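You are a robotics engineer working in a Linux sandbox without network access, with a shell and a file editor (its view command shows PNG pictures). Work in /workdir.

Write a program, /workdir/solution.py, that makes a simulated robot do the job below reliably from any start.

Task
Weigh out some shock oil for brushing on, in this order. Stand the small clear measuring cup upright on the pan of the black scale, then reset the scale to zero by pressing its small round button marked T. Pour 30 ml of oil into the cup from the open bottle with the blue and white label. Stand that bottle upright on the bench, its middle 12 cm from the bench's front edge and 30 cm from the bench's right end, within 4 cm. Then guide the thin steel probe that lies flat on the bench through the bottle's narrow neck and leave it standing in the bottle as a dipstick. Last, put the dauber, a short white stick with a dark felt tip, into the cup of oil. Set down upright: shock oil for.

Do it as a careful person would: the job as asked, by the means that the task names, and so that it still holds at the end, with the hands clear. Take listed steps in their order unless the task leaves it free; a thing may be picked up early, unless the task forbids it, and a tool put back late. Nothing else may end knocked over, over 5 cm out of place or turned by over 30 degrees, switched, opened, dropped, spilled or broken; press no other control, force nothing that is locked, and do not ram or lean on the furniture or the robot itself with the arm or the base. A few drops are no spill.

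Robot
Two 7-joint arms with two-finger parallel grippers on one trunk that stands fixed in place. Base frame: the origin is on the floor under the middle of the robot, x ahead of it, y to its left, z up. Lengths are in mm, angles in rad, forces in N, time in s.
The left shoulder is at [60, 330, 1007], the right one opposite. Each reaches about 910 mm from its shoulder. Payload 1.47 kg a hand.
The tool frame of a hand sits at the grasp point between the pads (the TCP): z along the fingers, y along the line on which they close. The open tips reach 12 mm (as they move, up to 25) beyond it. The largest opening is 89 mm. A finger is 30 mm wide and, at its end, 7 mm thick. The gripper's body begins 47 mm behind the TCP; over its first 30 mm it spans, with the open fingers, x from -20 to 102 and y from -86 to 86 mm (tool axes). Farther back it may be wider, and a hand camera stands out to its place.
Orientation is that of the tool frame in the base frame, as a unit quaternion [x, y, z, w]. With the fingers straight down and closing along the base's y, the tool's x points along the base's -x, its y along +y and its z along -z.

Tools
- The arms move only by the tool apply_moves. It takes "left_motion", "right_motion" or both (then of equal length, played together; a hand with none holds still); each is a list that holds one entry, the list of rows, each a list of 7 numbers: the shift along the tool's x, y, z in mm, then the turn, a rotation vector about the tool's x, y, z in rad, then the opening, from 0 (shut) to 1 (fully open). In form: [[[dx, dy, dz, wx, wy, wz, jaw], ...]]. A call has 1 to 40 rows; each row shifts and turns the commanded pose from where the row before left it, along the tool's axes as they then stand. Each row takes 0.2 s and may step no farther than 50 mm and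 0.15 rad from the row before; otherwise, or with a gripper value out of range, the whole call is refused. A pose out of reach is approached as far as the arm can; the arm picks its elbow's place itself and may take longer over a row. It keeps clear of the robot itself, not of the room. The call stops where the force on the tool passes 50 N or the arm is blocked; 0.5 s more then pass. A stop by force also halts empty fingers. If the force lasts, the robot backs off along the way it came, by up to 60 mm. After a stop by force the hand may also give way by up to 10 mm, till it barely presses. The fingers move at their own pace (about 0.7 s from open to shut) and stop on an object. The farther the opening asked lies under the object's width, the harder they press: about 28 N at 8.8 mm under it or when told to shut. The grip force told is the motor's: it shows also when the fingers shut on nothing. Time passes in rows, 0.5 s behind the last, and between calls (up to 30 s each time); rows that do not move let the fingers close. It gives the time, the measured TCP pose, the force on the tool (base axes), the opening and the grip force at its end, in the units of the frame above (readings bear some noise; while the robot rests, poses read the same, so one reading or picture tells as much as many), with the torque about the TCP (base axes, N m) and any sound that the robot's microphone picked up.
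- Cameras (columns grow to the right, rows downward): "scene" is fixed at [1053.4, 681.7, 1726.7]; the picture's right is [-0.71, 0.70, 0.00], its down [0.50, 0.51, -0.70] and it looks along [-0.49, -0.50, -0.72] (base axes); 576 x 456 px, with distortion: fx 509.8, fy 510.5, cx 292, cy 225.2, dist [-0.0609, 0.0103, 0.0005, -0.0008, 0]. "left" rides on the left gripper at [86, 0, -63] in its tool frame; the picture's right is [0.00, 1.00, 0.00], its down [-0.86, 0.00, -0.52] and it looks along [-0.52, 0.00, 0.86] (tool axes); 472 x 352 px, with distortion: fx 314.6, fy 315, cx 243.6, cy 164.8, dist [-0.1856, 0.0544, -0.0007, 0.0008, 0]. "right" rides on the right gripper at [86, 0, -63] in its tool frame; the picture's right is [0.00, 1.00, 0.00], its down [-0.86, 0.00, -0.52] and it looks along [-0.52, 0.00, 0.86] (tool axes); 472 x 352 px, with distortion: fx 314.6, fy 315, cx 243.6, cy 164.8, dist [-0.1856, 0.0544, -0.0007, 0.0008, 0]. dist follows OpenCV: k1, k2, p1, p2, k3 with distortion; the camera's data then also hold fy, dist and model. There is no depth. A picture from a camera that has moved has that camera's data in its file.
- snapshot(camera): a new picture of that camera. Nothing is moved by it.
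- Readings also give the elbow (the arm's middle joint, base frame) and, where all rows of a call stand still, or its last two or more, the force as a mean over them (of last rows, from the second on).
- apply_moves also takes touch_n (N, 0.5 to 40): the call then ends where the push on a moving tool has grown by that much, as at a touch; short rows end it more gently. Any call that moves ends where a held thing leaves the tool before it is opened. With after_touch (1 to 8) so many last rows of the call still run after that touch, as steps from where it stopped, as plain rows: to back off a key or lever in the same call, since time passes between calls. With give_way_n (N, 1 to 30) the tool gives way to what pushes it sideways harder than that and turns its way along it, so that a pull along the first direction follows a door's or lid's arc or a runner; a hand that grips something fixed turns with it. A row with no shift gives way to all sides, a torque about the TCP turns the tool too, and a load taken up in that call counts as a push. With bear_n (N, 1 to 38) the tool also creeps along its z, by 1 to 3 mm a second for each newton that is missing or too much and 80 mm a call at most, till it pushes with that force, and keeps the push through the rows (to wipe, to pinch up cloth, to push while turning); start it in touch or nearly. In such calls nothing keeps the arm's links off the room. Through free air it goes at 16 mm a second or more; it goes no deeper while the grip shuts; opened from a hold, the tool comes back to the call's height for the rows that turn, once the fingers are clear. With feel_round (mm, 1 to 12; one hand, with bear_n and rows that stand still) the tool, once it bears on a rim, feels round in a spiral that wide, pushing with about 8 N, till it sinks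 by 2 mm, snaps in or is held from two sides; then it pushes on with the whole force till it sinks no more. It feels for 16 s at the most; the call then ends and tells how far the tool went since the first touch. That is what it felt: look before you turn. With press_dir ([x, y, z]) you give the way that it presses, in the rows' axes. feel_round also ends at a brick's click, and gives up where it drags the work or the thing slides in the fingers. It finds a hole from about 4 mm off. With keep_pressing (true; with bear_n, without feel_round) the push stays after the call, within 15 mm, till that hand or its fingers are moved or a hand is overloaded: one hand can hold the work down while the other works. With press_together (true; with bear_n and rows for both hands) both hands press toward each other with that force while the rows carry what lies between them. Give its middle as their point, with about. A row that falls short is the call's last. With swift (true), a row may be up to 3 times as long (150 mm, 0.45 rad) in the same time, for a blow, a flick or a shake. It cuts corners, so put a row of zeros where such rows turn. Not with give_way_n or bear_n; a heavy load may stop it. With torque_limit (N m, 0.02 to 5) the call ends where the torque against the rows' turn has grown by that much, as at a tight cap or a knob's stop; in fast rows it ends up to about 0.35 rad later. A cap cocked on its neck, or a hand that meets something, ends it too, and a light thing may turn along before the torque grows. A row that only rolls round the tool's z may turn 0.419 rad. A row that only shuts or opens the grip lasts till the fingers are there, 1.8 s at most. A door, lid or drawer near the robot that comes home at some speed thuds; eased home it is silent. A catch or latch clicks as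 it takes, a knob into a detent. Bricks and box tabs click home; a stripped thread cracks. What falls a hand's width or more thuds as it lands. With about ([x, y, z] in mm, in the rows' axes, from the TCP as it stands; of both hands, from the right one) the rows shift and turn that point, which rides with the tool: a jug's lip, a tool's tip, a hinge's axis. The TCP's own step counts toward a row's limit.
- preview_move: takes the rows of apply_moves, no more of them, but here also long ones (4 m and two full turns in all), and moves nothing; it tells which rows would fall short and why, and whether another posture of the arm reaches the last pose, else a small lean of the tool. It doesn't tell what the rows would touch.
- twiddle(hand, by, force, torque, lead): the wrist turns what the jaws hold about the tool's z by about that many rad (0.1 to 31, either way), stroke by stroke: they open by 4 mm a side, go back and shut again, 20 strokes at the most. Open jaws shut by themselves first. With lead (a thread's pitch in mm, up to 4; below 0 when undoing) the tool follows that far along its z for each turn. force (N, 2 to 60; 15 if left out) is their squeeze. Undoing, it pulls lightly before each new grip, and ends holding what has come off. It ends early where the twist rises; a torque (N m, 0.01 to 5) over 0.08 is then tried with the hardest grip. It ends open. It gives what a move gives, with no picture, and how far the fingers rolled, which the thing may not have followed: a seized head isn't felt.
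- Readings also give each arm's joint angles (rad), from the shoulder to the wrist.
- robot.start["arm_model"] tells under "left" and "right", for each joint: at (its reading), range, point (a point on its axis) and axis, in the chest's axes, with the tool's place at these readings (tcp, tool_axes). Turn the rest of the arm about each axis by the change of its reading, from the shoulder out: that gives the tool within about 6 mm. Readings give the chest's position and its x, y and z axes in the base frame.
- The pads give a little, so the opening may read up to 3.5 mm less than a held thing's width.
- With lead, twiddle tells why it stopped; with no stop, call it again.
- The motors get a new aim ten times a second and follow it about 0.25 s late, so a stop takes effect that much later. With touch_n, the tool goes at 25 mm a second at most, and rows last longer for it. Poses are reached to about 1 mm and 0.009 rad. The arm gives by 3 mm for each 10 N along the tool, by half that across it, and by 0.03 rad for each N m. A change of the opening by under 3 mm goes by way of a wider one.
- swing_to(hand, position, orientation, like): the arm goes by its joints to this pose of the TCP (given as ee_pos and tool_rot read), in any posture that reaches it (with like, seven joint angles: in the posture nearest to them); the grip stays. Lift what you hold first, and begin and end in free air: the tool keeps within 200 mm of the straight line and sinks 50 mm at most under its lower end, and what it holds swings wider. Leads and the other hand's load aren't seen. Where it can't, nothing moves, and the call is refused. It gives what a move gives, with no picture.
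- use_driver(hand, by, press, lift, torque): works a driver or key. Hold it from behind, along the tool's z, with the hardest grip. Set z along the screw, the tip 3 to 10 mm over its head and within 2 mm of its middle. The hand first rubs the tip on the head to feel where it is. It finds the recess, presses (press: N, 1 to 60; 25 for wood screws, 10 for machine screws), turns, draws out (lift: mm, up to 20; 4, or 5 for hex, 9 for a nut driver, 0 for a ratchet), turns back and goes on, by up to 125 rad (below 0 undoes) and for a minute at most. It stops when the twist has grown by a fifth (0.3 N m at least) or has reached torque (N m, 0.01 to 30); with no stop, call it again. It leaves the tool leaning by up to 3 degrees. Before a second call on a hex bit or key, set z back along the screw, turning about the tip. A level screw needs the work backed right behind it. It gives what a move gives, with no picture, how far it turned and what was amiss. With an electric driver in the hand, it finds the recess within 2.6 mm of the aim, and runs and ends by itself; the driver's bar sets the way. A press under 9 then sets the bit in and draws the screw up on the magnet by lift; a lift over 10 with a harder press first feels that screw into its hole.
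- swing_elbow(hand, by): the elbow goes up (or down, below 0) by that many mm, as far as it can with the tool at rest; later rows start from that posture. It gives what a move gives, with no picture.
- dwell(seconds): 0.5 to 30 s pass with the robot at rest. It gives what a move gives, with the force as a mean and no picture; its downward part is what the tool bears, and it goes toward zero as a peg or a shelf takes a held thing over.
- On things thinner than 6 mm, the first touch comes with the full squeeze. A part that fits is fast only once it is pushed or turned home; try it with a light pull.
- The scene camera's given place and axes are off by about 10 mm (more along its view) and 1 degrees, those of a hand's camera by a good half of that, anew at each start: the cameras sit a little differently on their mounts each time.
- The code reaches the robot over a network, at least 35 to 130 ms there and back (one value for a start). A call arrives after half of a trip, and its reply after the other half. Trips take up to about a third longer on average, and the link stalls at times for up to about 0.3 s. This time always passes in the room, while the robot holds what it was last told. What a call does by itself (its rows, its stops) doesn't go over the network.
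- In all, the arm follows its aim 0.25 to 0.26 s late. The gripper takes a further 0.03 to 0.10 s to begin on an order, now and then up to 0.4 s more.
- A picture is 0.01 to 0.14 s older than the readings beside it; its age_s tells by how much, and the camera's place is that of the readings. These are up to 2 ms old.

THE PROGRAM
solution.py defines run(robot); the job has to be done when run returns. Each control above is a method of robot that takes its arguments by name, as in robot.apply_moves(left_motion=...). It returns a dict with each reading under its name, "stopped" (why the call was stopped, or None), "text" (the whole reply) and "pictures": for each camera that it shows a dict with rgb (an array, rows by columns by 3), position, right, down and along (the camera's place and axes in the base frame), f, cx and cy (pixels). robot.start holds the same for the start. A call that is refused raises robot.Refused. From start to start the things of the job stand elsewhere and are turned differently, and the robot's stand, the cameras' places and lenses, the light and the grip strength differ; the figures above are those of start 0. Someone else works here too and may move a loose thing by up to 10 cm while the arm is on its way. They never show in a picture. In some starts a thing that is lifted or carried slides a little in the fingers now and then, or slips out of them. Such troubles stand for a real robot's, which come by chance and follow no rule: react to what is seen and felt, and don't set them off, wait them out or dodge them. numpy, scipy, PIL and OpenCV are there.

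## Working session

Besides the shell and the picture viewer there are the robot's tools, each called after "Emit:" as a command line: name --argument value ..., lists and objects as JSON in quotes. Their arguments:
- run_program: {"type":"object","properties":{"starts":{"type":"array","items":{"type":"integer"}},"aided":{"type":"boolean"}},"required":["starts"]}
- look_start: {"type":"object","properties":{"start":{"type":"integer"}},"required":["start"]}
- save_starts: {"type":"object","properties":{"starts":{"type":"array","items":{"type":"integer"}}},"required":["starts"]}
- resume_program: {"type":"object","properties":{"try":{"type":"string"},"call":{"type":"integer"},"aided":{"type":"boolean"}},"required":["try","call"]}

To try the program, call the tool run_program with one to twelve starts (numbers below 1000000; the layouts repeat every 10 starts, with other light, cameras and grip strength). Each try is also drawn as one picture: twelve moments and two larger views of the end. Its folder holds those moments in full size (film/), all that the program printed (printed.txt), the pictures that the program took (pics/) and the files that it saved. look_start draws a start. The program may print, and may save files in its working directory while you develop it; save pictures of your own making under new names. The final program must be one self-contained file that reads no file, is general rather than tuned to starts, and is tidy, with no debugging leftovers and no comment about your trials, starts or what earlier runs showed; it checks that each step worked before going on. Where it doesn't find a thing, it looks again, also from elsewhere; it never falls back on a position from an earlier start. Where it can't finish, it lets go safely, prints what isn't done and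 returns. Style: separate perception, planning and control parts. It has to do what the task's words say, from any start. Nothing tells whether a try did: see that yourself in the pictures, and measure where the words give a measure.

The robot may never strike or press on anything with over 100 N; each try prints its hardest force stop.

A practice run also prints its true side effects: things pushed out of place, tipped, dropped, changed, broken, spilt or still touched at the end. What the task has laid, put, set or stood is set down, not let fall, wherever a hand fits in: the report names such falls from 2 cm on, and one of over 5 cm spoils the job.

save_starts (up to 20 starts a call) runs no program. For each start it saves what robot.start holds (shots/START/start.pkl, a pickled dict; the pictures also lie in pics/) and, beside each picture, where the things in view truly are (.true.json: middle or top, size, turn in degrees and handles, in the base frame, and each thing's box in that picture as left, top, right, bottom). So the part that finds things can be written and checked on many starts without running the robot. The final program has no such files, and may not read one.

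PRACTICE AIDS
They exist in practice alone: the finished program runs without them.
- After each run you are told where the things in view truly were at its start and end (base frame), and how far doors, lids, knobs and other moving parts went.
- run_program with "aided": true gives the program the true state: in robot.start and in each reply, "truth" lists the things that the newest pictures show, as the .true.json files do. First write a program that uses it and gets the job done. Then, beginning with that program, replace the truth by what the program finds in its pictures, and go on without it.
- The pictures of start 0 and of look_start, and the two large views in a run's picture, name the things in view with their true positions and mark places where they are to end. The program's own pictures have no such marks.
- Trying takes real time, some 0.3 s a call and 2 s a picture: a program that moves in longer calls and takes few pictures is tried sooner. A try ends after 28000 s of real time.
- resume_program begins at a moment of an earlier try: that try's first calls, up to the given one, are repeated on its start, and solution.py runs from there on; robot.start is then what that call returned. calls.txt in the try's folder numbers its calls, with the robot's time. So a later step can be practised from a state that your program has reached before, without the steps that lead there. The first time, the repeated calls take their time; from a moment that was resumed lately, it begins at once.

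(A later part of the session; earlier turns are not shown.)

```bash
cd /workdir/dev; cat src/00_head.py src/10_models.py src/20_view.py
```

```text
"""Weigh out 30 ml of shock oil, then stand the probe in the bottle and the dauber in the cup.

The file has five parts: models of the things, perception, planning, control, and the job.
Lengths are in mm, forces in N, and angles in radians unless a name says degrees.
A pose is a 4 x 4 matrix in the robot's base frame.
"""
import copy
import functools
import itertools
from dataclasses import dataclass, replace

import cv2
import numpy as np
from scipy import ndimage
from scipy.optimize import least_squares, minimize
from scipy.spatial import cKDTree
from scipy.spatial.transform import Rotation

UP = np.array([0.0, 0.0, 1.0])
HANDS = ("left", "right")


class Trouble(Exception):
    """A step did not work out."""


def rating_of(rated):
    return rated[0]


# ======================================================================================
# Geometry
# ======================================================================================

def unit(vector):
    vector = np.asarray(vector, float)
    return vector / np.linalg.norm(vector, axis=-1, keepdims=True)


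def heading(angle):
    return np.array([np.cos(angle), np.sin(angle), 0.0])


def bearing(vector):
    return np.arctan2(vector[1], vector[0])


def turn(rotation_vector):
    return cv2.Rodrigues(np.asarray(rotation_vector, float))[0]


def turn_between(first, second):
    """Rotation vector, in the axes of `first`, that leads from one rotation to another."""
    return Rotation.from_matrix(first[:3, :3].T @ second[:3, :3]).as_rotvec()


def make_pose(position, rotation=np.eye(3)):
    pose = np.eye(4)
    pose[:3, :3], pose[:3, 3] = rotation, position
    return pose


def shifted(pose, shift):
    return make_pose(pose[:3, 3] + shift, pose[:3, :3])


def carry(pose, points):
    """Points given in the frame `pose`, expressed in that frame's parent."""
    return np.asarray(points, float) @ pose[:3, :3].T + pose[:3, 3]


def tool_axes(yaw, pitch, roll=0.0):
    """Fingers along `yaw`, dipping by `pitch`; without roll the hand's camera is on top."""
    along = np.cos(pitch) * heading(yaw) - np.sin(pitch) * UP
    top = np.sin(pitch) * heading(yaw) + np.cos(pitch) * UP
    return np.column_stack([top, np.cross(along, top), along]) @ turn([0, 0, roll])


def tool_yaw(pose):
    return bearing(np.cross(UP, pose[:3, 1]))


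def part_way(start, goal, share):
    position = start[:3, 3] + share * (goal[:3, 3] - start[:3, 3])
    return make_pose(position, start[:3, :3] @ turn(share * turn_between(start, goal)))


def steps_between(start, goal, step, angle):
    """Poses on the straight way from `start` (left out) to `goal`."""
    length, spin = np.linalg.norm(goal[:3, 3] - start[:3, 3]), np.linalg.norm(turn_between(start, goal))
    count = max(1, int(np.ceil(max(length / step, spin / angle) - 1e-9)))
    return [part_way(start, goal, i / count) for i in range(1, count)] + [goal]


# ======================================================================================
# Models of the things and of the hand
# ======================================================================================

@dataclass(frozen=True)
class Thing:
    """A thing that is round about its own z axis. Its frame lies in the middle of its foot."""
    name: str
    profile: tuple  # (height, radius) from the foot up
    lying: tuple    # how high its axis is at the foot and at the top when it lies

    @property
    def height(self):
        return self.profile[-1][0]

    def radius(self, height):
        return np.interp(height, *zip(*self.profile))

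    def middle(self, pose):
        return carry(pose, self.height / 2 * UP)

    @functools.cache
    def skin(self):
        """Points on the surface, in the thing's frame."""
        heights = np.linspace(0, self.height, int(self.height / 6) + 2)
        angles = np.linspace(0, 2 * np.pi, 16, endpoint=False)
        return np.array([self.radius(h) * heading(a) + h * UP for h in heights for a in angles])

    def balls(self, pose):
        heights = np.linspace(self.radius(0), self.height - self.radius(self.height), 12)
        return np.c_[carry(pose, np.outer(heights, UP)), self.radius(heights)]

    def distance(self, pose, points):
        local = (points - pose[:3, 3]) @ pose[:3, :3]
        aside = np.hypot(local[:, 0], local[:, 1]) - self.radius(local[:, 2])
        beyond = np.maximum(local[:, 2] - self.height, -local[:, 2])
        return np.hypot(np.maximum(aside, 0), np.maximum(beyond, 0)) + np.minimum(np.maximum(aside, beyond), 0)


CUP = Thing("cup", ((0, 18.5), (50, 25)), (18.5, 25))
BOTTLE = Thing("bottle", ((0, 16), (3, 18), (68, 18), (75, 16), (82, 12), (85, 12), (85.1, 9.3), (98, 9.3)), (18, 18))
DAUBER = Thing("dauber", ((0, 11), (14, 11), (14.1, 7), (70, 5)), (12, 6))
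PROBE = Thing("probe", ((0, 1), (5, 1.7), (78, 1.7), (82, 3.5), (150, 3.5)), (3, 3.5))  # its foot is its tip
THINGS = (BOTTLE, CUP, DAUBER, PROBE)
CUP_GRAMS = 8

# The scale's frame lies in the middle of its display; x leads to the pan, y to the left.
DISPLAY_SIZE = np.array([24.2, 60.2])
SCALE_HEIGHT = 18.0
SCALE_MIDDLE, SCALE_HALF = np.array([85.5, 0, -9]), np.array([110, 85, 9])
PAN = np.array([103.5, 0, 0])
TARE_BUTTON = np.array([0, -55.0, 3])

CLUTTER_HEIGHT = 20.0  # small things that lie about are allowed for everywhere on the bench
CROWDED_FROM = 335.0   # this far behind the display the bench is full of tall things

FULL_GAP = 89.0


def finger_reach(gap):
    """How far the fingertips stand out beyond the TCP; the fingers swing on 55 mm links."""
    return np.sqrt(55 ** 2 - (gap / 2 - 9) ** 2) - 30


def box_skin(low, high, spacing):
    counts = np.ceil(np.subtract(high, low) / spacing).astype(int) + 1
    grids = [np.linspace(*span) for span in zip(low, high, counts)]
    points = np.stack(np.meshgrid(*grids), -1).reshape(-1, 3)
    return points[np.any(np.isclose(points, low) | np.isclose(points, high), axis=1)]


@functools.cache
def hand_balls(gap):
    """Gripper, camera and flange as balls (x, y, z, radius) in the tool frame."""
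    tip, half = finger_reach(gap), gap / 2
    knuckle = np.array([0, 42 + 0.42 * gap, -38 - 0.3 * gap])
    finger = np.vstack([box_skin([-15, half, tip - 11], [15, half + 7, tip], 7.5),
                        box_skin([-15, half, tip - 40], [15, half + 13, tip - 11], 7.5)])
    links = np.vstack([np.linspace([0, half + 9, tip - 46], knuckle, 5), np.linspace(knuckle, [0, 42, -85], 5)])
    body = box_skin([-1, -51, -150], [1, 51, -47], [0.3, 9, 9])
    body[:, 0] *= np.interp(body[:, 2], [-150, -56, -47], [38, 28, 22])
    parts = [(finger, 0), (finger * [1, -1, 1], 0), (links, 11), (links * [1, -1, 1], 11), (body, 0),
             (box_skin([-58, -18, -118], [-33, 18, -80], 9), 0),
             (np.linspace([35, 0, -120], [80, 0, -88], 6), 8), (np.array([[90, 0, -78]]), 23),
             (np.linspace([0, 0, -165], [0, 0, -265], 6), 42)]
    return np.vstack([np.c_[points, np.full(len(points), radius)] for points, radius in parts])


# ======================================================================================
# Perception: cameras
# ======================================================================================

GREY_TINT = np.array([1.07, 1.0, 0.87])  # of grey things in the room's warm light
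WOOD_TINT = np.array([1.18, 1.0, 0.69])
WOOD_YELLOWNESS = 0.32                   # the least that the bench top has


def yellowness(rgb):
    return np.log((rgb[..., 0] + 10) / (rgb[..., 2] + 10))


def white_balance(picture):
    """Gains that take out the camera's colour cast, going by the dark greys of the floor and the fingers."""
    colours = cv2.blur(picture["rgb"].astype(np.float32), (5, 5)).reshape(-1, 3) + 0.1
    darkest, lightest = np.percentile(colours[:, 1], [5, 40])
    greys = colours[(colours[:, 1] >= darkest) & (colours[:, 1] <= lightest)]
    return np.float32(GREY_TINT / np.median(greys / greys[:, 1:2], axis=0))


def restore_highlights(rgb, burnt):
    """Work out burnt-out red and green from blue: as for wood where blue is like the wood's, else as for white."""
    red, green, blue = np.moveaxis(rgb + 0.1, -1, 0)
    woody = (yellowness(rgb) > WOOD_YELLOWNESS) & (green > 0.45 * np.percentile(green, 90)) | (burnt[..., 1] > 0.5)
    usual = np.median(blue[woody]) if woody.any() else 255
    tint = np.interp(blue / usual, (1.2, 1.4), (WOOD_TINT[2], GREY_TINT[2]))
    green = green + burnt[..., 1] * np.maximum(blue / tint - green, 0)
    tint = np.interp(blue / green, (WOOD_TINT[2], GREY_TINT[2]), (WOOD_TINT[0], GREY_TINT[0]))
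    red = red + burnt[..., 0] * np.maximum(green * tint - red, 0)
    return np.float32(np.dstack([red, green, blue]))


def wood_tones(tones):
    """Yellowness and log brightness of the bench top: as they are on the whole, and as they are round each pixel."""
    coarse = tones[4::8, 4::8]
    woody = (coarse[..., :1] > WOOD_YELLOWNESS) & (coarse[..., 1:] > np.percentile(coarse[..., 1], 90) - 0.8)
    local = usual = np.median(coarse[woody[..., 0]], axis=0) if woody.any() else np.float32([0.5, 5.3])
    for limits in ([0.15, 0.6], [0.06, 0.3]):
        weights = np.float32(woody & np.all(np.abs(coarse - local) < limits, axis=-1, keepdims=True))
        sums = cv2.GaussianBlur(np.dstack([weights * (coarse - usual), weights]), (0, 0), 5)
        local = usual + sums[..., :2] / (sums[..., 2:] + 0.02)
    return usual, cv2.resize(local, tones.shape[1::-1])


class View:
    """A picture with its camera. `mount` corrects the camera's given place and axes, `balance` its colours.

    `tones` holds for each pixel its yellowness and its log brightness, less those of the wood round it,
    how far the camera sees there, and whether it is burnt out.
    """

    def __init__(self, picture, mount=np.zeros(6), balance=None):
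        balance = white_balance(picture) if balance is None else balance
        self.rgb = picture["rgb"] * balance
        left, _, right = np.linalg.svd(np.column_stack([picture[axis] for axis in ("right", "down", "along")]))
        self.given = make_pose(picture["position"], left @ right)
        self.focal = np.array([picture["f"], picture.get("fy", picture["f"])])
        self.centre = np.array([picture["cx"], picture["cy"]])
        self.distortion = np.array(picture.get("dist", np.zeros(5)), float)
        smooth = cv2.GaussianBlur(self.rgb, (0, 0), 0.7)
        burnt = np.clip((smooth / balance - 244) / 8, 0, 1)
        smooth = restore_highlights(smooth, burnt)
        tones = np.dstack([yellowness(smooth), np.log(smooth[..., 1] + 10)])
        self.wood, local_wood = wood_tones(tones)
        sight = np.pad(np.full_like(tones[2:-2, 2:-2, 0], 5000), 2)
        self.tones = np.dstack([tones - local_wood, sight, burnt[..., 1]])
        self.remount(mount)

    def remount(self, mount):
        self.mount = mount
        self.pose = self.given @ make_pose(mount[:3], turn(mount[3:]))
        self.eye = self.pose[:3, 3]

    def project(self, points):
        local = (np.asarray(points, float) - self.eye) @ self.pose[:3, :3]
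        depth = np.maximum(local[..., 2], 1e-3)
        x, y = np.clip(local[..., 0] / depth, -9, 9), np.clip(local[..., 1] / depth, -9, 9)
        k1, k2, p1, p2, k3 = self.distortion
        square = np.minimum(x * x + y * y, 1.5)
        gain = 1 + square * (k1 + square * (k2 + square * k3))
        bent = [x * gain + 2 * p1 * x * y + p2 * (square + 2 * x * x),
                y * gain + 2 * p2 * x * y + p1 * (square + 2 * y * y)]
        return np.stack(bent, -1) * self.focal + self.centre

    def rays(self, pixels):
        matrix = np.array([[self.focal[0], 0, self.centre[0]], [0, self.focal[1], self.centre[1]], [0, 0, 1]])
        flat = cv2.undistortPointsIter(np.asarray(pixels, float).reshape(-1, 1, 2), matrix, self.distortion,
                                       None, None, (cv2.TERM_CRITERIA_COUNT, 15, 0)).reshape(-1, 2)
        return unit(np.c_[flat, np.ones(len(flat))] @ self.pose[:3, :3].T)

    def on_level(self, pixels, height):
        rays = self.rays(pixels)
        return self.eye + rays * (height - self.eye[2]) / rays[:, 2:]

    def pixel_size(self, point):
        return np.linalg.norm(point - self.eye) / self.focal[0]

    def sample(self, image, points):
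        """Values of `image` where a two-dimensional array of points shows; zero outside the picture."""
        return look_up(image, self.project(points))

    def behind(self, balls):
        """This view with nothing seen through the balls (x, y, z, radius)."""
        sight, depths = self.tones[..., 2].copy(), self.depth(balls[:, :3])
        pixels, radii = self.project(balls[:, :3]).astype(int).tolist(), np.maximum(balls[:, 3] + 2, 4.5)
        for i in np.argsort(-depths):
            if depths[i] > radii[i] + 20:
                cv2.circle(sight, pixels[i], int(radii[i] * self.focal[0] / depths[i]) + 1, depths[i], -1)
        view = copy.copy(self)
        view.tones = np.dstack([self.tones[..., :2], np.minimum(sight, self.tones[..., 2]), self.tones[..., 3]])
        return view

    def depth(self, points):
        return (points - self.eye) @ self.pose[:3, 2]

    def covers(self, points, margin):
        """True for the points that lie within about `margin` of the camera's field."""
        local = (points - self.eye) @ self.pose[:3, :3]
        return np.all(np.abs(local[:, :2]) < 1.15 * local[:, 2:] * self.centre / self.focal + margin, axis=1)

    def shows(self, points):
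        """True where a two-dimensional array of points is in the picture and not behind the robot."""
        depths = self.depth(points)
        return (depths > 15) & (self.sample(self.tones, points)[..., 2] > depths)


def look_up(image, pixels):
    pixels = pixels.astype(np.float32)
    return cv2.remap(image, pixels[..., 0], pixels[..., 1], cv2.INTER_LINEAR)


def level_grid(frame, xs, ys):
    """Points on the plane z = 0 of `frame`: rows go with `xs` and columns with `ys`."""
    x, y = np.meshgrid(xs, ys, indexing="ij")
    return carry(frame, np.stack([x, y, np.zeros_like(x)], -1))
```

```bash
cd /workdir/dev; cat src/22_scale.py src/23_digits.py src/24_bench.py
```

```text
# ======================================================================================
# Perception: the scale
# ======================================================================================

DISPLAY_SIDES = np.array([[1.0, 0, 0], [-1, 0, 0], [0, 1, 0], [0, -1, 0]])  # outward normals


@dataclass
class Sighting:
    """The scale's display in one view: its rough frame and points on its border."""
    view: View
    frame: np.ndarray
    pixels: np.ndarray
    normals: np.ndarray  # of the side that each pixel lies on, in the scale's frame


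def trace_display(view, frame):
    """Find the bright-to-dark border of the display near where `frame` puts it."""
    along = np.cross(UP, DISPLAY_SIDES)
    half = np.append(DISPLAY_SIZE / 2, 0)
    border = (DISPLAY_SIDES * half)[:, None] + np.linspace(-0.85, 0.85, 13)[:, None] * (along * half)[:, None]
    border, normals = border.reshape(-1, 3), np.repeat(DISPLAY_SIDES, 13, axis=0)
    pixels = view.project(carry(frame, border))
    tangents = unit(view.project(carry(frame, border + np.cross(UP, normals))) - pixels)
    across = tangents[:, ::-1] * [1, -1]
    across *= np.sign(np.sum(across * (view.project(carry(frame, border + normals)) - pixels), 1))[:, None]
    offsets = np.linspace(-5, 5, 101)
    lines = pixels[:, None] + offsets[:, None] * across[:, None]
    profiles = look_up(view.rgb[..., 1], lines)
    fall = -ndimage.gaussian_filter1d(profiles, 7, axis=1, order=1)
    steepest = fall[:, 20:-20].argmax(axis=1) + 20
    rows = np.arange(len(lines))
    crisp = ((profiles[rows, steepest - 20] > 1.6 * profiles[rows, steepest + 20])
             & (np.abs(steepest - 50) < 29) & view.shows(carry(frame, border + 3 * normals)[None])[0])
    return Sighting(view, frame, lines[rows, steepest][crisp], normals[crisp])


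def find_display(view, heights):
    """Look for a bright, level rectangle of the display's shape, at a height within `heights`."""
    smooth = cv2.GaussianBlur(view.rgb, (0, 0), 0.8)
    green, others = smooth[..., 1], smooth[..., [0, 2]].max(axis=2)
    levels = np.minimum(np.exp(view.wood[1]) * np.array([0.45, 0.62, 0.8]), 235)
    masks = [(green > level) & (green > tint * others) for level in levels for tint in (0.85, 0.95, 1.02)]
    best = None
    for mask in masks:
        for contour in cv2.findContours(mask.astype(np.uint8), cv2.RETR_LIST, cv2.CHAIN_APPROX_NONE)[0]:
            frame = display_frame(view, cv2.convexHull(contour), heights) if cv2.contourArea(contour) > 90 else None
            if frame is not None:
                sighting = trace_display(view, frame)
                if len(sighting.pixels) >= 36 and (best is None or len(sighting.pixels) > len(best.pixels)):
                    best = sighting
    return best


def display_frame(view, hull, heights):
    """The scale's frame if the outline `hull` can be that of its display, else None."""
    if view.rays(hull)[:, 2].max() > -0.25:
        return None
    outline = view.on_level(hull, np.mean(heights))[:, :2].astype(np.float32)
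    middle, sides, degrees = cv2.minAreaRect(outline)
    if cv2.contourArea(outline) < 0.88 * sides[0] * sides[1] or not 2.15 < max(sides) / min(sides) < 2.95:
        return None
    margin = 0.5 * view.pixel_size(np.append(middle, np.mean(heights)))
    place = view.eye + (np.append(middle, np.mean(heights)) - view.eye) * DISPLAY_SIZE[1] / (max(sides) + margin)
    if not heights[0] < place[2] < heights[1]:
        return None
    yaw = np.radians(degrees + (90 if sides[0] > sides[1] else 0))
    frames = [make_pose(place, turn(angle * UP)) for angle in (yaw, yaw + np.pi)]
    beside = [view.sample(view.rgb, level_grid(frame, np.arange(32, 50, 3), np.arange(-60, 61, 10)))
              for frame in frames]
    tints = [np.mean(yellowness(patch)) for patch in beside]
    return frames[np.argmin(tints)] if min(tints) < 0.25 else None


def fit_scale(sightings, frame, mount=None):
    """Fit the scale's frame to the sightings of one camera.

    Without a `mount` that camera's mount is fitted as well; with one, the height of `frame` is kept.
    Returns the frame, the mount and the misfit in pixels.
    """
    def unpack(values):
        height = values[3] if mount is None else frame[2, 3]
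        scale = make_pose([*values[:2], height], turn(values[2] / 100 * UP))
        return scale, values[5:] * [1, 1, 1, 0.01, 0.01, 0.01] if mount is None else mount

    def misfits(values):
        scale, trial = unpack(values)
        errors = [values[4:5] / 2, values[5:] / 30]
        for sighting in sightings:
            view = sighting.view
            view.remount(trial)
            local = carry(np.linalg.inv(scale), view.on_level(sighting.pixels, scale[2, 3]))
            beyond = np.sum(local * sighting.normals, 1) - np.abs(sighting.normals[:, :2]) @ DISPLAY_SIZE / 2
            errors.append(beyond / view.pixel_size(scale[:3, 3]) - values[4])
        return np.concatenate(errors)

    guess = [*frame[:2, 3], 100 * bearing(frame[:3, 0]), frame[2, 3], 0] + [0] * (6 if mount is None else 0)
    result = least_squares(misfits, guess, loss="soft_l1", f_scale=0.3)
    return *unpack(result.x), np.percentile(np.abs(misfits(result.x)), 80)



# ======================================================================================
# Perception: the scale's reading
# ======================================================================================

GLYPH_ART = """
....::::.... .....::..... ....::::.... ....::::.... .......::... ..::::::::..
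..:+####+... ...:+##+.... ..:+#####:.. ..:+#####:.. ......+##+.. .:########+.
..+#######.. ..+#####.... .:########:. .:########:. .....+####.. .+########:.
.:##+..+##:. .+##+###.... .+##+..+##+. .+##:..+##+. ....:####+.. .+##:.......
.+##:..:##+. .:+::###.... .+#+...:###. .+#+...:##+. ....+#+##+.. .+##:.......
.###....###. .....###.... .......:##+. .......:##+. ...:#+:###.. .+##:.:.....
.###....###. .....###.... .......+##+. ......:+##:. ..:##:.+##.. .+#######:..
.##+....+##. .....###.... ......+###.. ....+###+:.. ..+#+..##+.. .+########:.
.##+....+##. .....###.... .....+###:.. ....+###+:.. .:#+...##+.. .+##+::+###.
.###....###. .....###.... ....+##+:... .....:+###:. :##:...##+.. ........###:
.###....###. .....###.... ...+##+..... ........###. +##++++###+: ........+##:
.+##....##+. .....###.... ..+##+...... .:::....+##: +########### ..:.....+##:
.+##:..:##+. .....###.... .+##+....... :###...:###. :++++++###+: :###...:###:
.:###++###:. .::++###+++. :####++++++. .####++###+. .......###.. .+###:+###+.
..:######:.. .+#########: :##########. .:#######+:. .......###.. .:#######+..
...:+##+:... .:+++++++++: .++++++++++. ...++##+:... .......:+:.. ...:+##+:...

.....:::.... .::::::::::. ....::::.... ....:::..... ............ ............
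...+#####:.. .##########. ..:######:.. ..:#####+... ............ ............
..+#######:. .##########. .:########:. .:########.. ............ ............
.:###:.+##+. .......:##+. .+##:..:###. .###+..+##+. ............ ............
.+##:...::.. .......+##:. .###....###. .###...:###. ..:+##+.:++: ............
.###........ ......:##+.. .+##:..:##+. :##+....###. .:######+##: ............
.##+:++++... ......###... .:##+::+##:. :###....###: .###+.:+###: ............
:#########:. .....+##:... ..:######:.. .###:..:###: :###....###: ............
:####+:###+. .....###.... ..+######+.. .+###++####: :##+....+##: ...++++++...
:###:...###. ....+##:.... .+##:..:##+. ..+########: +##+....+##: ...######...
.###....+##: ....###..... :##+....+##: ...:++:.+##. :##+....+##: ...######...
.###....+##: ...:##+..... :##+....+##: ........###. :##+....+##: ............
.+##:..:###. ...+##:..... :###....###: .:++...:##+. :###...:###: ............
.:###+:###+. ...+##:..... .+##+::+###. .+##+:+###.. .+###::####: ............
..:######+.. ...###:..... .:########:. ..#######:.. .:#####+###: ............
...:+##+:... ...:++...... ...++##++... ...+###+:... ...+++:.+##: ............
"""  # the display's letters, one sign for each square mm
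GLYPH_ORDER = "0123456789g-"
DIGIT_PITCH, MINUS_PITCH, UNIT_PITCH = 11.9, 9.5, 18.5  # from the middle of a letter to that of the next
READINGS = range(-60, 100)


@functools.cache
def display_patterns():
    """The ink of each possible reading, at 2 pixels per mm and in three degrees of blur."""
    glyphs = [[[".:+#".index(sign) for sign in row] for row in glyph]
              for block in GLYPH_ART.strip().split("\n\n") for glyph in zip(*map(str.split, block.splitlines()))]
    glyphs = dict(zip(GLYPH_ORDER, np.float32(glyphs)))
    patterns = []
    for number in READINGS:
        pitches = [MINUS_PITCH if sign == "-" else DIGIT_PITCH for sign in str(number)[:-1]] + [UNIT_PITCH]
        middles = np.cumsum([0] + pitches) - sum(pitches) / 2 - 0.5 + 1.2 * (number < 0)
        ink = sum(cv2.warpAffine(glyphs[sign], np.float32([[2, 0, 2 * middle + 40.5], [0, 2, 0.5]]), (104, 32))
                  for sign, middle in zip(f"{number}g", middles))
        blurred = np.array([cv2.GaussianBlur(ink, (0, 0), blur).ravel() for blur in (0.5, 1.4, 2.4)])
        patterns.append(unit(blurred - blurred.mean(axis=1, keepdims=True)))
    return np.float32(patterns)


def read_display(view, frame):
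    """The grams that the display shows, or None if they cannot be read for sure."""
    points = level_grid(frame, np.arange(11.25, -10, -0.5), np.arange(27.25, -27.5, -0.5))
    grey = view.sample(view.rgb[..., 1], points)
    paper = cv2.GaussianBlur(cv2.morphologyEx(grey, cv2.MORPH_CLOSE, np.ones((15, 15))), (0, 0), 2)
    ink = 1 - grey / (paper + 1)
    shifts = np.array([ink[row:row + 32, column:column + 104].ravel() for row in range(5) for column in range(7)])
    shifts = unit(shifts - shifts.mean(axis=1, keepdims=True) + 1e-9)
    misfits = 1 - (display_patterns() @ shifts.T).max(axis=(1, 2))
    best, second = np.argsort(misfits)[:2]
    return READINGS[best] if misfits[best] < min(0.15, 0.8 * misfits[second]) else None


def read_scale(view, frame):
    """The reading of the scale that lies about at `frame`, or None."""
    sighting = trace_display(view, frame)
    return read_display(view, fit_scale([sighting], frame, view.mount)[0]) if len(sighting.pixels) >= 25 else None


# ======================================================================================
# Perception: the bench
# ======================================================================================

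def find_bench(view, room):
    """The frame at the front right corner of the bench top (x inwards, y to the left), or None."""
    grid = level_grid(room.scale, np.arange(-200.0, 240, 2), np.arange(-800.0, -100, 2)) - SCALE_HEIGHT * UP
    shown = view.shows(grid)
    woody = shown & np.all(view.sample(view.tones, grid)[..., :2] > [-0.17, -0.7], axis=-1)
    labels, _ = ndimage.label(ndimage.binary_opening(woody, iterations=3))
    top = labels == np.argmax(np.bincount(labels.ravel(), weights=labels.ravel() > 0))
    front = first_along(top, shown, grid)
    end = first_along(top.T, shown.T, grid.transpose(1, 0, 2))
    if len(front) < 50 or len(end) < 30:
        return None
    yaws = bearing(room.scale[:3, 0]) + np.radians(np.arange(-15, 15, 0.2))
    offsets = [front @ heading(yaw) for yaw in yaws]
    axes = turn(yaws[np.argmax([np.sum(np.abs(each - np.median(each)) < 2) for each in offsets])] * UP)
    sides = front @ axes[:, 0], end @ axes[:, 1]
    if any(np.median(np.abs(side - np.median(side))) > 4 for side in sides):
        return None
    corner = make_pose(axes @ [*map(np.median, sides), room.top], axes)
    inwards = np.arange(0.0, 40)  # the first stretch may be the bench's front face, which is darker than its top
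    strip = level_grid(corner, inwards, np.arange(100.0, 300, 4))
    profile = np.median(view.sample(view.tones, strip)[..., 1], axis=1)
    return shifted(corner, inwards[np.argmax(profile > np.median(profile[-12:]) - 0.1)] * axes[:, 0])


def first_along(mask, shown, grid):
    """The points where `mask` begins in each column, if the stretch before them is in sight."""
    rows, columns = mask.argmax(axis=0), np.arange(mask.shape[1])
    return grid[rows, columns][(rows >= 5) & shown[rows - 5, columns]]
```

```bash
cd /workdir/dev; cat src/25_things.py
```

```text
# ======================================================================================
# Perception: cup, bottle, dauber and probe
# ======================================================================================

@dataclass(frozen=True)
class Part:
    """A length of a thing whose outline shows in pictures."""
    low: float
    high: float
    step: tuple            # typical change of yellowness and of log brightness into it; 0 where there is no rule
    tones: tuple           # its least and greatest yellowness and log brightness, less those of the wood
    kind: str = "solid"    # of a "sleeve" only the near side shows; an upright "clear" part shows both ends whole
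    sides: int = 5         # points on each side of the outline
    rounds: int = 16       # points on each end
    depth: float = np.inf  # how far inwards its colour reaches
    glare: float = -0.1    # what a point counts for where the picture is burnt out

    def contrast(self, inside, outside):
        """From -1 to 1: how well the change across the outline suits this part."""
        best = np.max([(inside - outside)[..., i] / step for i, step in enumerate(self.step) if step], axis=0)
        return best / (1 + np.abs(best))

    def has_tones(self, tones):
        least, greatest = np.transpose(self.tones)
        return np.all((tones[..., :2] > least) & (tones[..., :2] < greatest), axis=-1)


BLUE, WHITE, GREY = ((-2, -0.45), (-1.5, 0)), ((-0.55, -0.1), (-0.7, 0.5)), ((-0.43, -0.15), (-0.92, -0.25))
PARTS = {
    CUP: (Part(0, 50, (-0.08, 0.2), ((-0.38, -0.04), (-0.7, 0.1)), "clear", sides=7, rounds=24, glare=0.15),),
    BOTTLE: (Part(82, 85, (-0.3, 0), BLUE, sides=0, rounds=24, depth=1.4),
             Part(11, 24, (-0.3, 0), BLUE, "sleeve", sides=2),
             Part(27, 56, (-0.1, 0.3), WHITE, rounds=0, glare=0.4)),
    DAUBER: (Part(0, 12.5, (0, -0.3), ((-0.35, 0.1), (-1.7, -0.4)), sides=2),
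             Part(20, 70, (-0.1, 0.3), WHITE, sides=8, rounds=8, glare=0.35)),
    PROBE: (Part(0, 76, (-0.12, -0.2), ((-0.5, 0), (-1.5, 0.3)), sides=14, rounds=8, depth=1.2),
            Part(84, 148, (-0.12, -0.2), ((-0.55, 0), (-1.5, 0.5)), sides=12, rounds=12, depth=3)),
}
ON_PAN = {thing: replace(thing, name=f"{thing.name} on the pan") for thing in (CUP, DAUBER)}
PARTS[ON_PAN[CUP]] = (replace(PARTS[CUP][0], tones=GREY),)
PARTS[ON_PAN[DAUBER]] = (replace(PARTS[DAUBER][0], step=(0, 0.2), tones=GREY), PARTS[DAUBER][1])
FAINTEST = {CUP: 0.25, BOTTLE: 0.25, DAUBER: 0.2, PROBE: 0.27}  # least likeness of a thing that is there
DOUBTFUL = {CUP: 0.33, BOTTLE: 0.19, DAUBER: 0.31, PROBE: 0.29}  # certainty that other things do not reach
# What a thing stands in at the end, at which height that confines it, its play there, and its greatest lean.
SEATS = {PROBE: (BOTTLE, 96, 4.5, 0.25), DAUBER: (CUP, 0, 7.5, 0.3)}


def outline(thing, part, eyes, upright):
    """For each eye, in the thing's frame: points, outward directions there, and which are on the outline."""
    eyes = eyes[:, None]
    low_radius, high_radius = thing.radius([part.low, part.high])
    slope = (high_radius - low_radius) / (part.high - part.low)
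    aside, towards = np.hypot(eyes[..., 0], eyes[..., 1]), np.arctan2(eyes[..., 1], eyes[..., 0])
    cosine = (low_radius + slope * (eyes[..., 2] - part.low)) / aside
    grazing = np.arccos(np.clip(cosine, -1, 1))

    def on_wall(angles, heights):
        radial = np.stack([np.cos(angles), np.sin(angles), np.zeros_like(angles)], -1)
        heights = np.reshape(heights, (-1, 1))
        return radial * (low_radius + slope * (heights - part.low)) + heights * UP, radial

    heights = part.low + (np.arange(part.sides) + 0.5) / max(part.sides, 1) * (part.high - part.low)
    points, radial = on_wall(towards + grazing * np.repeat([-1, 1], part.sides), np.tile(heights, 2))
    pieces = [(points, radial, np.broadcast_to(np.abs(cosine) < 1, points.shape[:2]))]
    angles = np.linspace(-np.pi, np.pi, part.rounds, endpoint=False)
    near = np.abs(angles) < grazing
    for height, way in ((part.low, -1), (part.high, 1)) if part.rounds else ():
        points, radial = on_wall(towards + angles, height)
        outward = unit(np.cross(np.cross(UP, radial), eyes - points))
        outward *= np.sign(np.sum(outward * (way * UP if part.kind == "sleeve" else radial), -1, keepdims=True))
        edge = near != (way * (eyes[..., 2] - height) > 0)
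        pieces.append((points, outward, {"solid": edge, "sleeve": near, "clear": edge | upright}[part.kind]))
    return [np.concatenate(each, axis=1) for each in zip(*pieces)]


def match(thing, poses, views, slack, strict):
    """The summed contrast along each part's outline, and the number of its points seen, for each pose.

    The outline may be off by `slack`. With `strict`, a point counts only if it has the part's own tones.
    """
    totals, counts = np.zeros((2, len(poses), len(PARTS[thing])))
    for view in views:
        near = np.flatnonzero(view.covers(poses[:, :3, 3] + thing.height / 2 * poses[:, :3, 2], thing.height))
        for some in np.array_split(near, len(near) // 2000 + 1) if len(near) else ():
            axes, feet = poses[some, :3, :3].transpose(0, 2, 1), poses[some, None, :3, 3]
            eyes = np.sum(axes * (view.eye - feet), -1)
            for i, part in enumerate(PARTS[thing]):
                points, outward, shown = outline(thing, part, eyes, is_upright(poses[0]))
                points, outward = points @ axes + feet, outward @ axes
                depths = view.depth(points)
                step = np.maximum(slack, 1.2 * depths / view.focal[0])[..., None]
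                inside = view.sample(view.tones, points - np.minimum(step, part.depth) * outward)
                outside = view.sample(view.tones, points + step * outward)
                shown = shown & (depths > 15) & (np.minimum(inside[..., 2], outside[..., 2]) > depths)
                contrast = part.contrast(inside, outside)
                if strict:
                    contrast = np.where(part.has_tones(inside), contrast, -0.1 + (part.glare + 0.1) * inside[..., 3])
                totals[some, i] += np.sum(contrast * shown, axis=1)
                counts[some, i] += shown.sum(axis=1)
    return totals, counts


def likeness(thing, poses, views, slack=0.0, strict=False):
    """From -1 to 1 for each pose; the few points of a hardly seen outline count for little."""
    totals, counts = match(thing, poses, views, slack, strict)
    return totals.sum(axis=1) / (counts.sum(axis=1) + 12)


def certainty(thing, pose, views):
    """How well the least convincing part of the thing shows at `pose`, in its own tones."""
    totals, counts = match(thing, pose[None], views, 3.0, True)
    return np.min(totals / (counts + 3)) * counts.sum() / (counts.sum() + 15)


def refine(thing, views, to_poses, values, steps, strain=lambda trials: 0):
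    """Search ever finer grids round `values`, which `to_poses` turns into poses. Returns the rating and the values."""
    offsets = np.array(list(itertools.product((0, -1, 1, -2, 2), repeat=len(values)))) * steps
    for share in (1, 0.5, 0.25):
        trials = values + share * offsets
        ratings = likeness(thing, to_poses(trials), views, 1.5 * share) - strain(trials)
        values = trials[np.argmax(ratings)]
    return ratings.max(), values


def peaks(ratings, places, count, apart=12):
    """The best few of the places, whose first two values are a position, that lie apart from each other."""
    ratings = ratings.copy()
    for _ in range(count):
        best = places[np.argmax(ratings)]
        ratings[np.linalg.norm(places[:, :2] - best[:2], axis=1) < apart] = -np.inf
        yield best


def stack_poses(positions, x_axes, z_axes):
    poses = np.tile(np.eye(4), (len(positions), 1, 1))
    poses[:, :3, 0], poses[:, :3, 1], poses[:, :3, 2], poses[:, :3, 3] = (
        x_axes, np.cross(z_axes, x_axes), z_axes, positions)
    return poses


def standing(room, places):
    """Upright poses at the places (x, y)."""
    return stack_poses(room.grounded(np.pad(places, ((0, 0), (0, 1)))), heading(0), UP)


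def lying(room, thing, places):
    """Lying poses, x downwards, at the places: x and y of the middle, and the bearing from the foot to the top."""
    level = np.c_[np.cos(places[:, 2]), np.sin(places[:, 2]), np.zeros(len(places))]
    slope = (thing.lying[1] - thing.lying[0]) / thing.height
    axes, middles = unit(level + slope * UP), room.grounded(places) + np.mean(thing.lying) * UP
    return stack_poses(middles - thing.height / 2 * axes, unit(slope * level - UP), axes)


def is_upright(pose):
    return pose[2, 2] > 0.9


def grid_round(centre, reach, step):
    span = np.arange(-reach, reach + 1e-6, step)
    return np.array(list(itertools.product(span, span))) + centre[:2]


def standing_candidates(thing, views, room, places):
    to_poses = functools.partial(standing, room)
    starts = peaks(likeness(thing, to_poses(places), views, 3.0, strict=True), places, 6)
    return [to_poses(refine(thing, views, to_poses, place, 1.5)[1][None])[0] for place in starts]


def lying_candidates(thing, views, room, places):
    starts = peaks(likeness(thing, lying(room, thing, places), views, 3.0, strict=True), places, 4, 20)
    return [track_lying(thing, views, room, place)[1] for place in starts]


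def oddness(grid, views):
    """From 0 to 1 for each point: how much greyer or darker than the wood it shows."""
    shown = np.array([view.shows(grid) for view in views])
    odd = [np.clip((view.sample(view.tones, grid)[..., :2] / [-0.15, -0.6]).max(axis=-1), 0, 1) for view in views]
    return np.float32(np.sum(odd * shown, axis=0) / np.maximum(shown.sum(axis=0), 1))


def lying_places(thing, views, room):
    """Places where the thing's shape from above, turned some way, fits a map of what differs from the wood."""
    grid = room.work_area(2) + np.mean(thing.lying) * UP
    odd = oddness(grid, views)
    span = 2.0 * np.arange(-(thing.height // 4 + 8), thing.height // 4 + 9)
    patch = level_grid(make_pose(np.zeros(3), room.scale[:3, :3]), span, span)
    yaws = np.arange(0, 2 * np.pi, 7 / thing.height)
    scores = []
    for yaw in yaws:
        along, across = patch @ heading(yaw), patch @ heading(yaw + np.pi / 2)
        beyond = np.maximum(np.abs(across) - thing.radius(along + thing.height / 2), np.abs(along) - thing.height / 2)
        inside, round_it = np.clip(0.5 - beyond / 2, 0, 1), (beyond > 3) & (beyond < 10)
        shape = np.float32(inside / inside.sum() - 2 * round_it / round_it.sum())
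        scores.append(cv2.filter2D(odd, -1, shape, borderType=cv2.BORDER_REPLICATE))
    scores, spots = np.reshape(scores, (len(yaws), -1)).T, grid.reshape(-1, 3)[:, :2]
    best = peaks(scores.max(axis=1), np.c_[spots, range(len(spots))], 30, 15)
    return np.array([[*spot, yaw] for x, y, index in best for spot in grid_round([x, y], 6, 3)
                     for yaw in yaws[np.argsort(-scores[int(index)])[:24]]])


def track_lying(thing, views, room, place):
    def strain(trials):
        return np.abs(trials - place) @ [0.001, 0.001, 0.0015 * thing.height]

    to_poses, steps = functools.partial(lying, room, thing), np.array([1.5, 1.5, 3 / thing.height])
    trials = np.array([[*spot, place[2] + spin * steps[2]]
                       for spot in grid_round(place, 15, 3) for spin in range(-6, 7, 2)])
    best = trials[np.argmax(likeness(thing, to_poses(trials), views, 3.0) - strain(trials))]
    rating, best = refine(thing, views, to_poses, best, steps, strain)
    return rating, to_poses(best[None])[0]


def track_standing(thing, views, room, place):
    to_poses, places = functools.partial(standing, room), grid_round(place, 18, 3)
    starts = peaks(likeness(thing, to_poses(places), views, 3.0), places, 3)
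    rating, place = max((refine(thing, views, to_poses, each, 1.5) for each in starts), key=rating_of)
    return rating, to_poses(place[None])[0]


def track_thing(thing, views, room, pose):
    """The thing's pose near `pose`, or None if it does not show there."""
    middle = thing.middle(pose)
    looks = ON_PAN.get(thing, thing) if room.on_scale(middle) else thing
    if is_upright(pose):
        rating, pose = track_standing(looks, views, room, middle)
    else:
        rating, pose = track_lying(looks, views, room, np.append(middle[:2], bearing(pose[:3, 2])))
    return pose if rating > FAINTEST[thing] else None


def surest(thing, views, poses, least):
    """The most convincing of the poses, or None if its certainty is below `least`."""
    certainties = np.array([certainty(thing, pose, views) for pose in poses])
    ratings = (certainties > least) + 0.5 * certainties + [likeness(thing, pose[None], views)[0] for pose in poses]
    best = np.argmax(ratings)
    rivals = [i for i, pose in enumerate(poses)  # from one side a standing thing passes for a lying one
              if is_upright(pose) and certainties[i] > 0.75 * certainties[best]
              and np.linalg.norm((pose - poses[best])[:2, 3]) < 40]
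    best = max(rivals, key=lambda i: ratings[i], default=best)
    return poses[best] if certainties[best] > least else None


def right_way_round(pose, views, room):
    """The lying probe's pose, turned end for end unless the half that is taken for its handle is the stouter one."""
    odd = oddness(level_grid(pose[:, [2, 1, 0, 3]], np.linspace(10, 140, 28), np.linspace(-4.5, 4.5, 10)), views)
    if odd[16:].mean() > 1.15 * odd[:12].mean():
        return pose
    return track_lying(PROBE, views, room, np.append(PROBE.middle(pose)[:2], bearing(-pose[:3, 2])))[1]


def bench_candidates(thing, views, room):
    poses = lying_candidates(thing, views, room, lying_places(thing, views, room))
    if thing is PROBE:
        return [right_way_round(pose, views, room) for pose in poses]
    return poses + standing_candidates(thing, views, room, room.work_area(4).reshape(-1, 3)[:, :2])


def pan_candidates(thing, views, room):
    spots = grid_round(carry(room.scale, PAN), 80, 4)
    places = np.array([[*spot, yaw] for spot in spots for yaw in np.arange(0, 2 * np.pi, 0.2)])
    return lying_candidates(thing, views, room, places) + standing_candidates(thing, views, room, spots)


def find_seated(thing, views, things):
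    """The pose of the probe if it stands out of the bottle, or of the dauber if it stands in the cup; else None."""
    holder, height, play, lean = SEATS[thing]
    if holder not in things:
        return None
    offsets, leans = grid_round(np.zeros(2), play, 1.5), grid_round(np.zeros(2), lean, 0.05)
    axes = np.tile(unit(np.c_[leans, np.ones(len(leans))]), (len(offsets), 1))
    feet = np.repeat(np.c_[offsets, np.full(len(offsets), height + 2)], len(leans), axis=0) - height * axes
    poses = stack_poses(things[holder][:3, 3] + feet, unit(np.cross([0, 1, 0], axes)), axes)
    totals, counts = match(thing, poses, views, 1.5, strict=False)
    ratings = totals[:, -1] / (counts[:, -1] + 5)
    return poses[np.argmax(ratings)] if ratings.max() > 0.33 else None


def find_thing(thing, views, room, found, weighed, leniency):
    """The thing's pose anywhere, or None. `found` holds other things' poses; `weighed` tells if the scale bears it."""
    def search(looks, candidates, least):
        poses = [pose for pose in candidates(looks, beside, room)
                 if all(other.distance(place, thing.middle(pose)[None]) > 0 for other, place in found.items())]
        return surest(looks, beside, poses, least) if poses else None

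    beside = views
    for other, place in found.items():
        beside = [view.behind(other.balls(place)) for view in beside]
    pose = None if thing is CUP and weighed else search(thing, bench_candidates, leniency * DOUBTFUL[thing])
    if pose is None and (thing is PROBE or thing is DAUBER and weighed):
        pose = find_seated(thing, views, found)
    return search(ON_PAN[thing], pan_candidates, 0.2) if pose is None and weighed else pose


def track_held(thing, views, tool, held):
    """The pose in the tool frame, near `held`, of a thing that may have slid or turned between the pads, or None."""
    pivot = carry(held, np.dot(15 * UP - held[:3, 3], held[:3, 2]) * UP)

    def to_poses(trials):  # a trial holds shifts along the thing, across it and towards a pad, and a turn
        turns = Rotation.from_rotvec(np.outer(trials[:, 3], [0, 1, 0])).as_matrix()
        feet = pivot + trials[:, [1, 2, 0]] @ held[:3, :3].T + turns @ (held[:3, 3] - pivot)
        return tool @ stack_poses(feet, turns @ held[:3, 0], turns @ held[:3, 2])

    def strain(trials):
        return np.abs(trials) @ [0.0005, 0, 0.004, 0.25] + 0.001 * trials[:, 1] ** 2

    steps = np.array([1.5, 1.5, 1.0, 1.5 / thing.height])
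    spins = np.linspace(-0.36, 0.36, 2 * (thing.height // 10) + 1)
    trials = np.array(list(itertools.product(np.arange(-48, 13, 3), np.arange(-9, 10, 3), [0], spins)))
    starts = peaks(likeness(thing, to_poses(trials), views, 2.5) - strain(trials), trials, 2)
    rating, values = max((refine(thing, views, to_poses, each, steps, strain) for each in [np.zeros(4), *starts]),
                         key=rating_of)
    if rating < 0.18:
        return None
    if rating < likeness(thing, (tool @ held)[None], views, 1.0)[0] + 0.02:
        return held
    return np.linalg.inv(tool) @ to_poses(values[None])[0]
```

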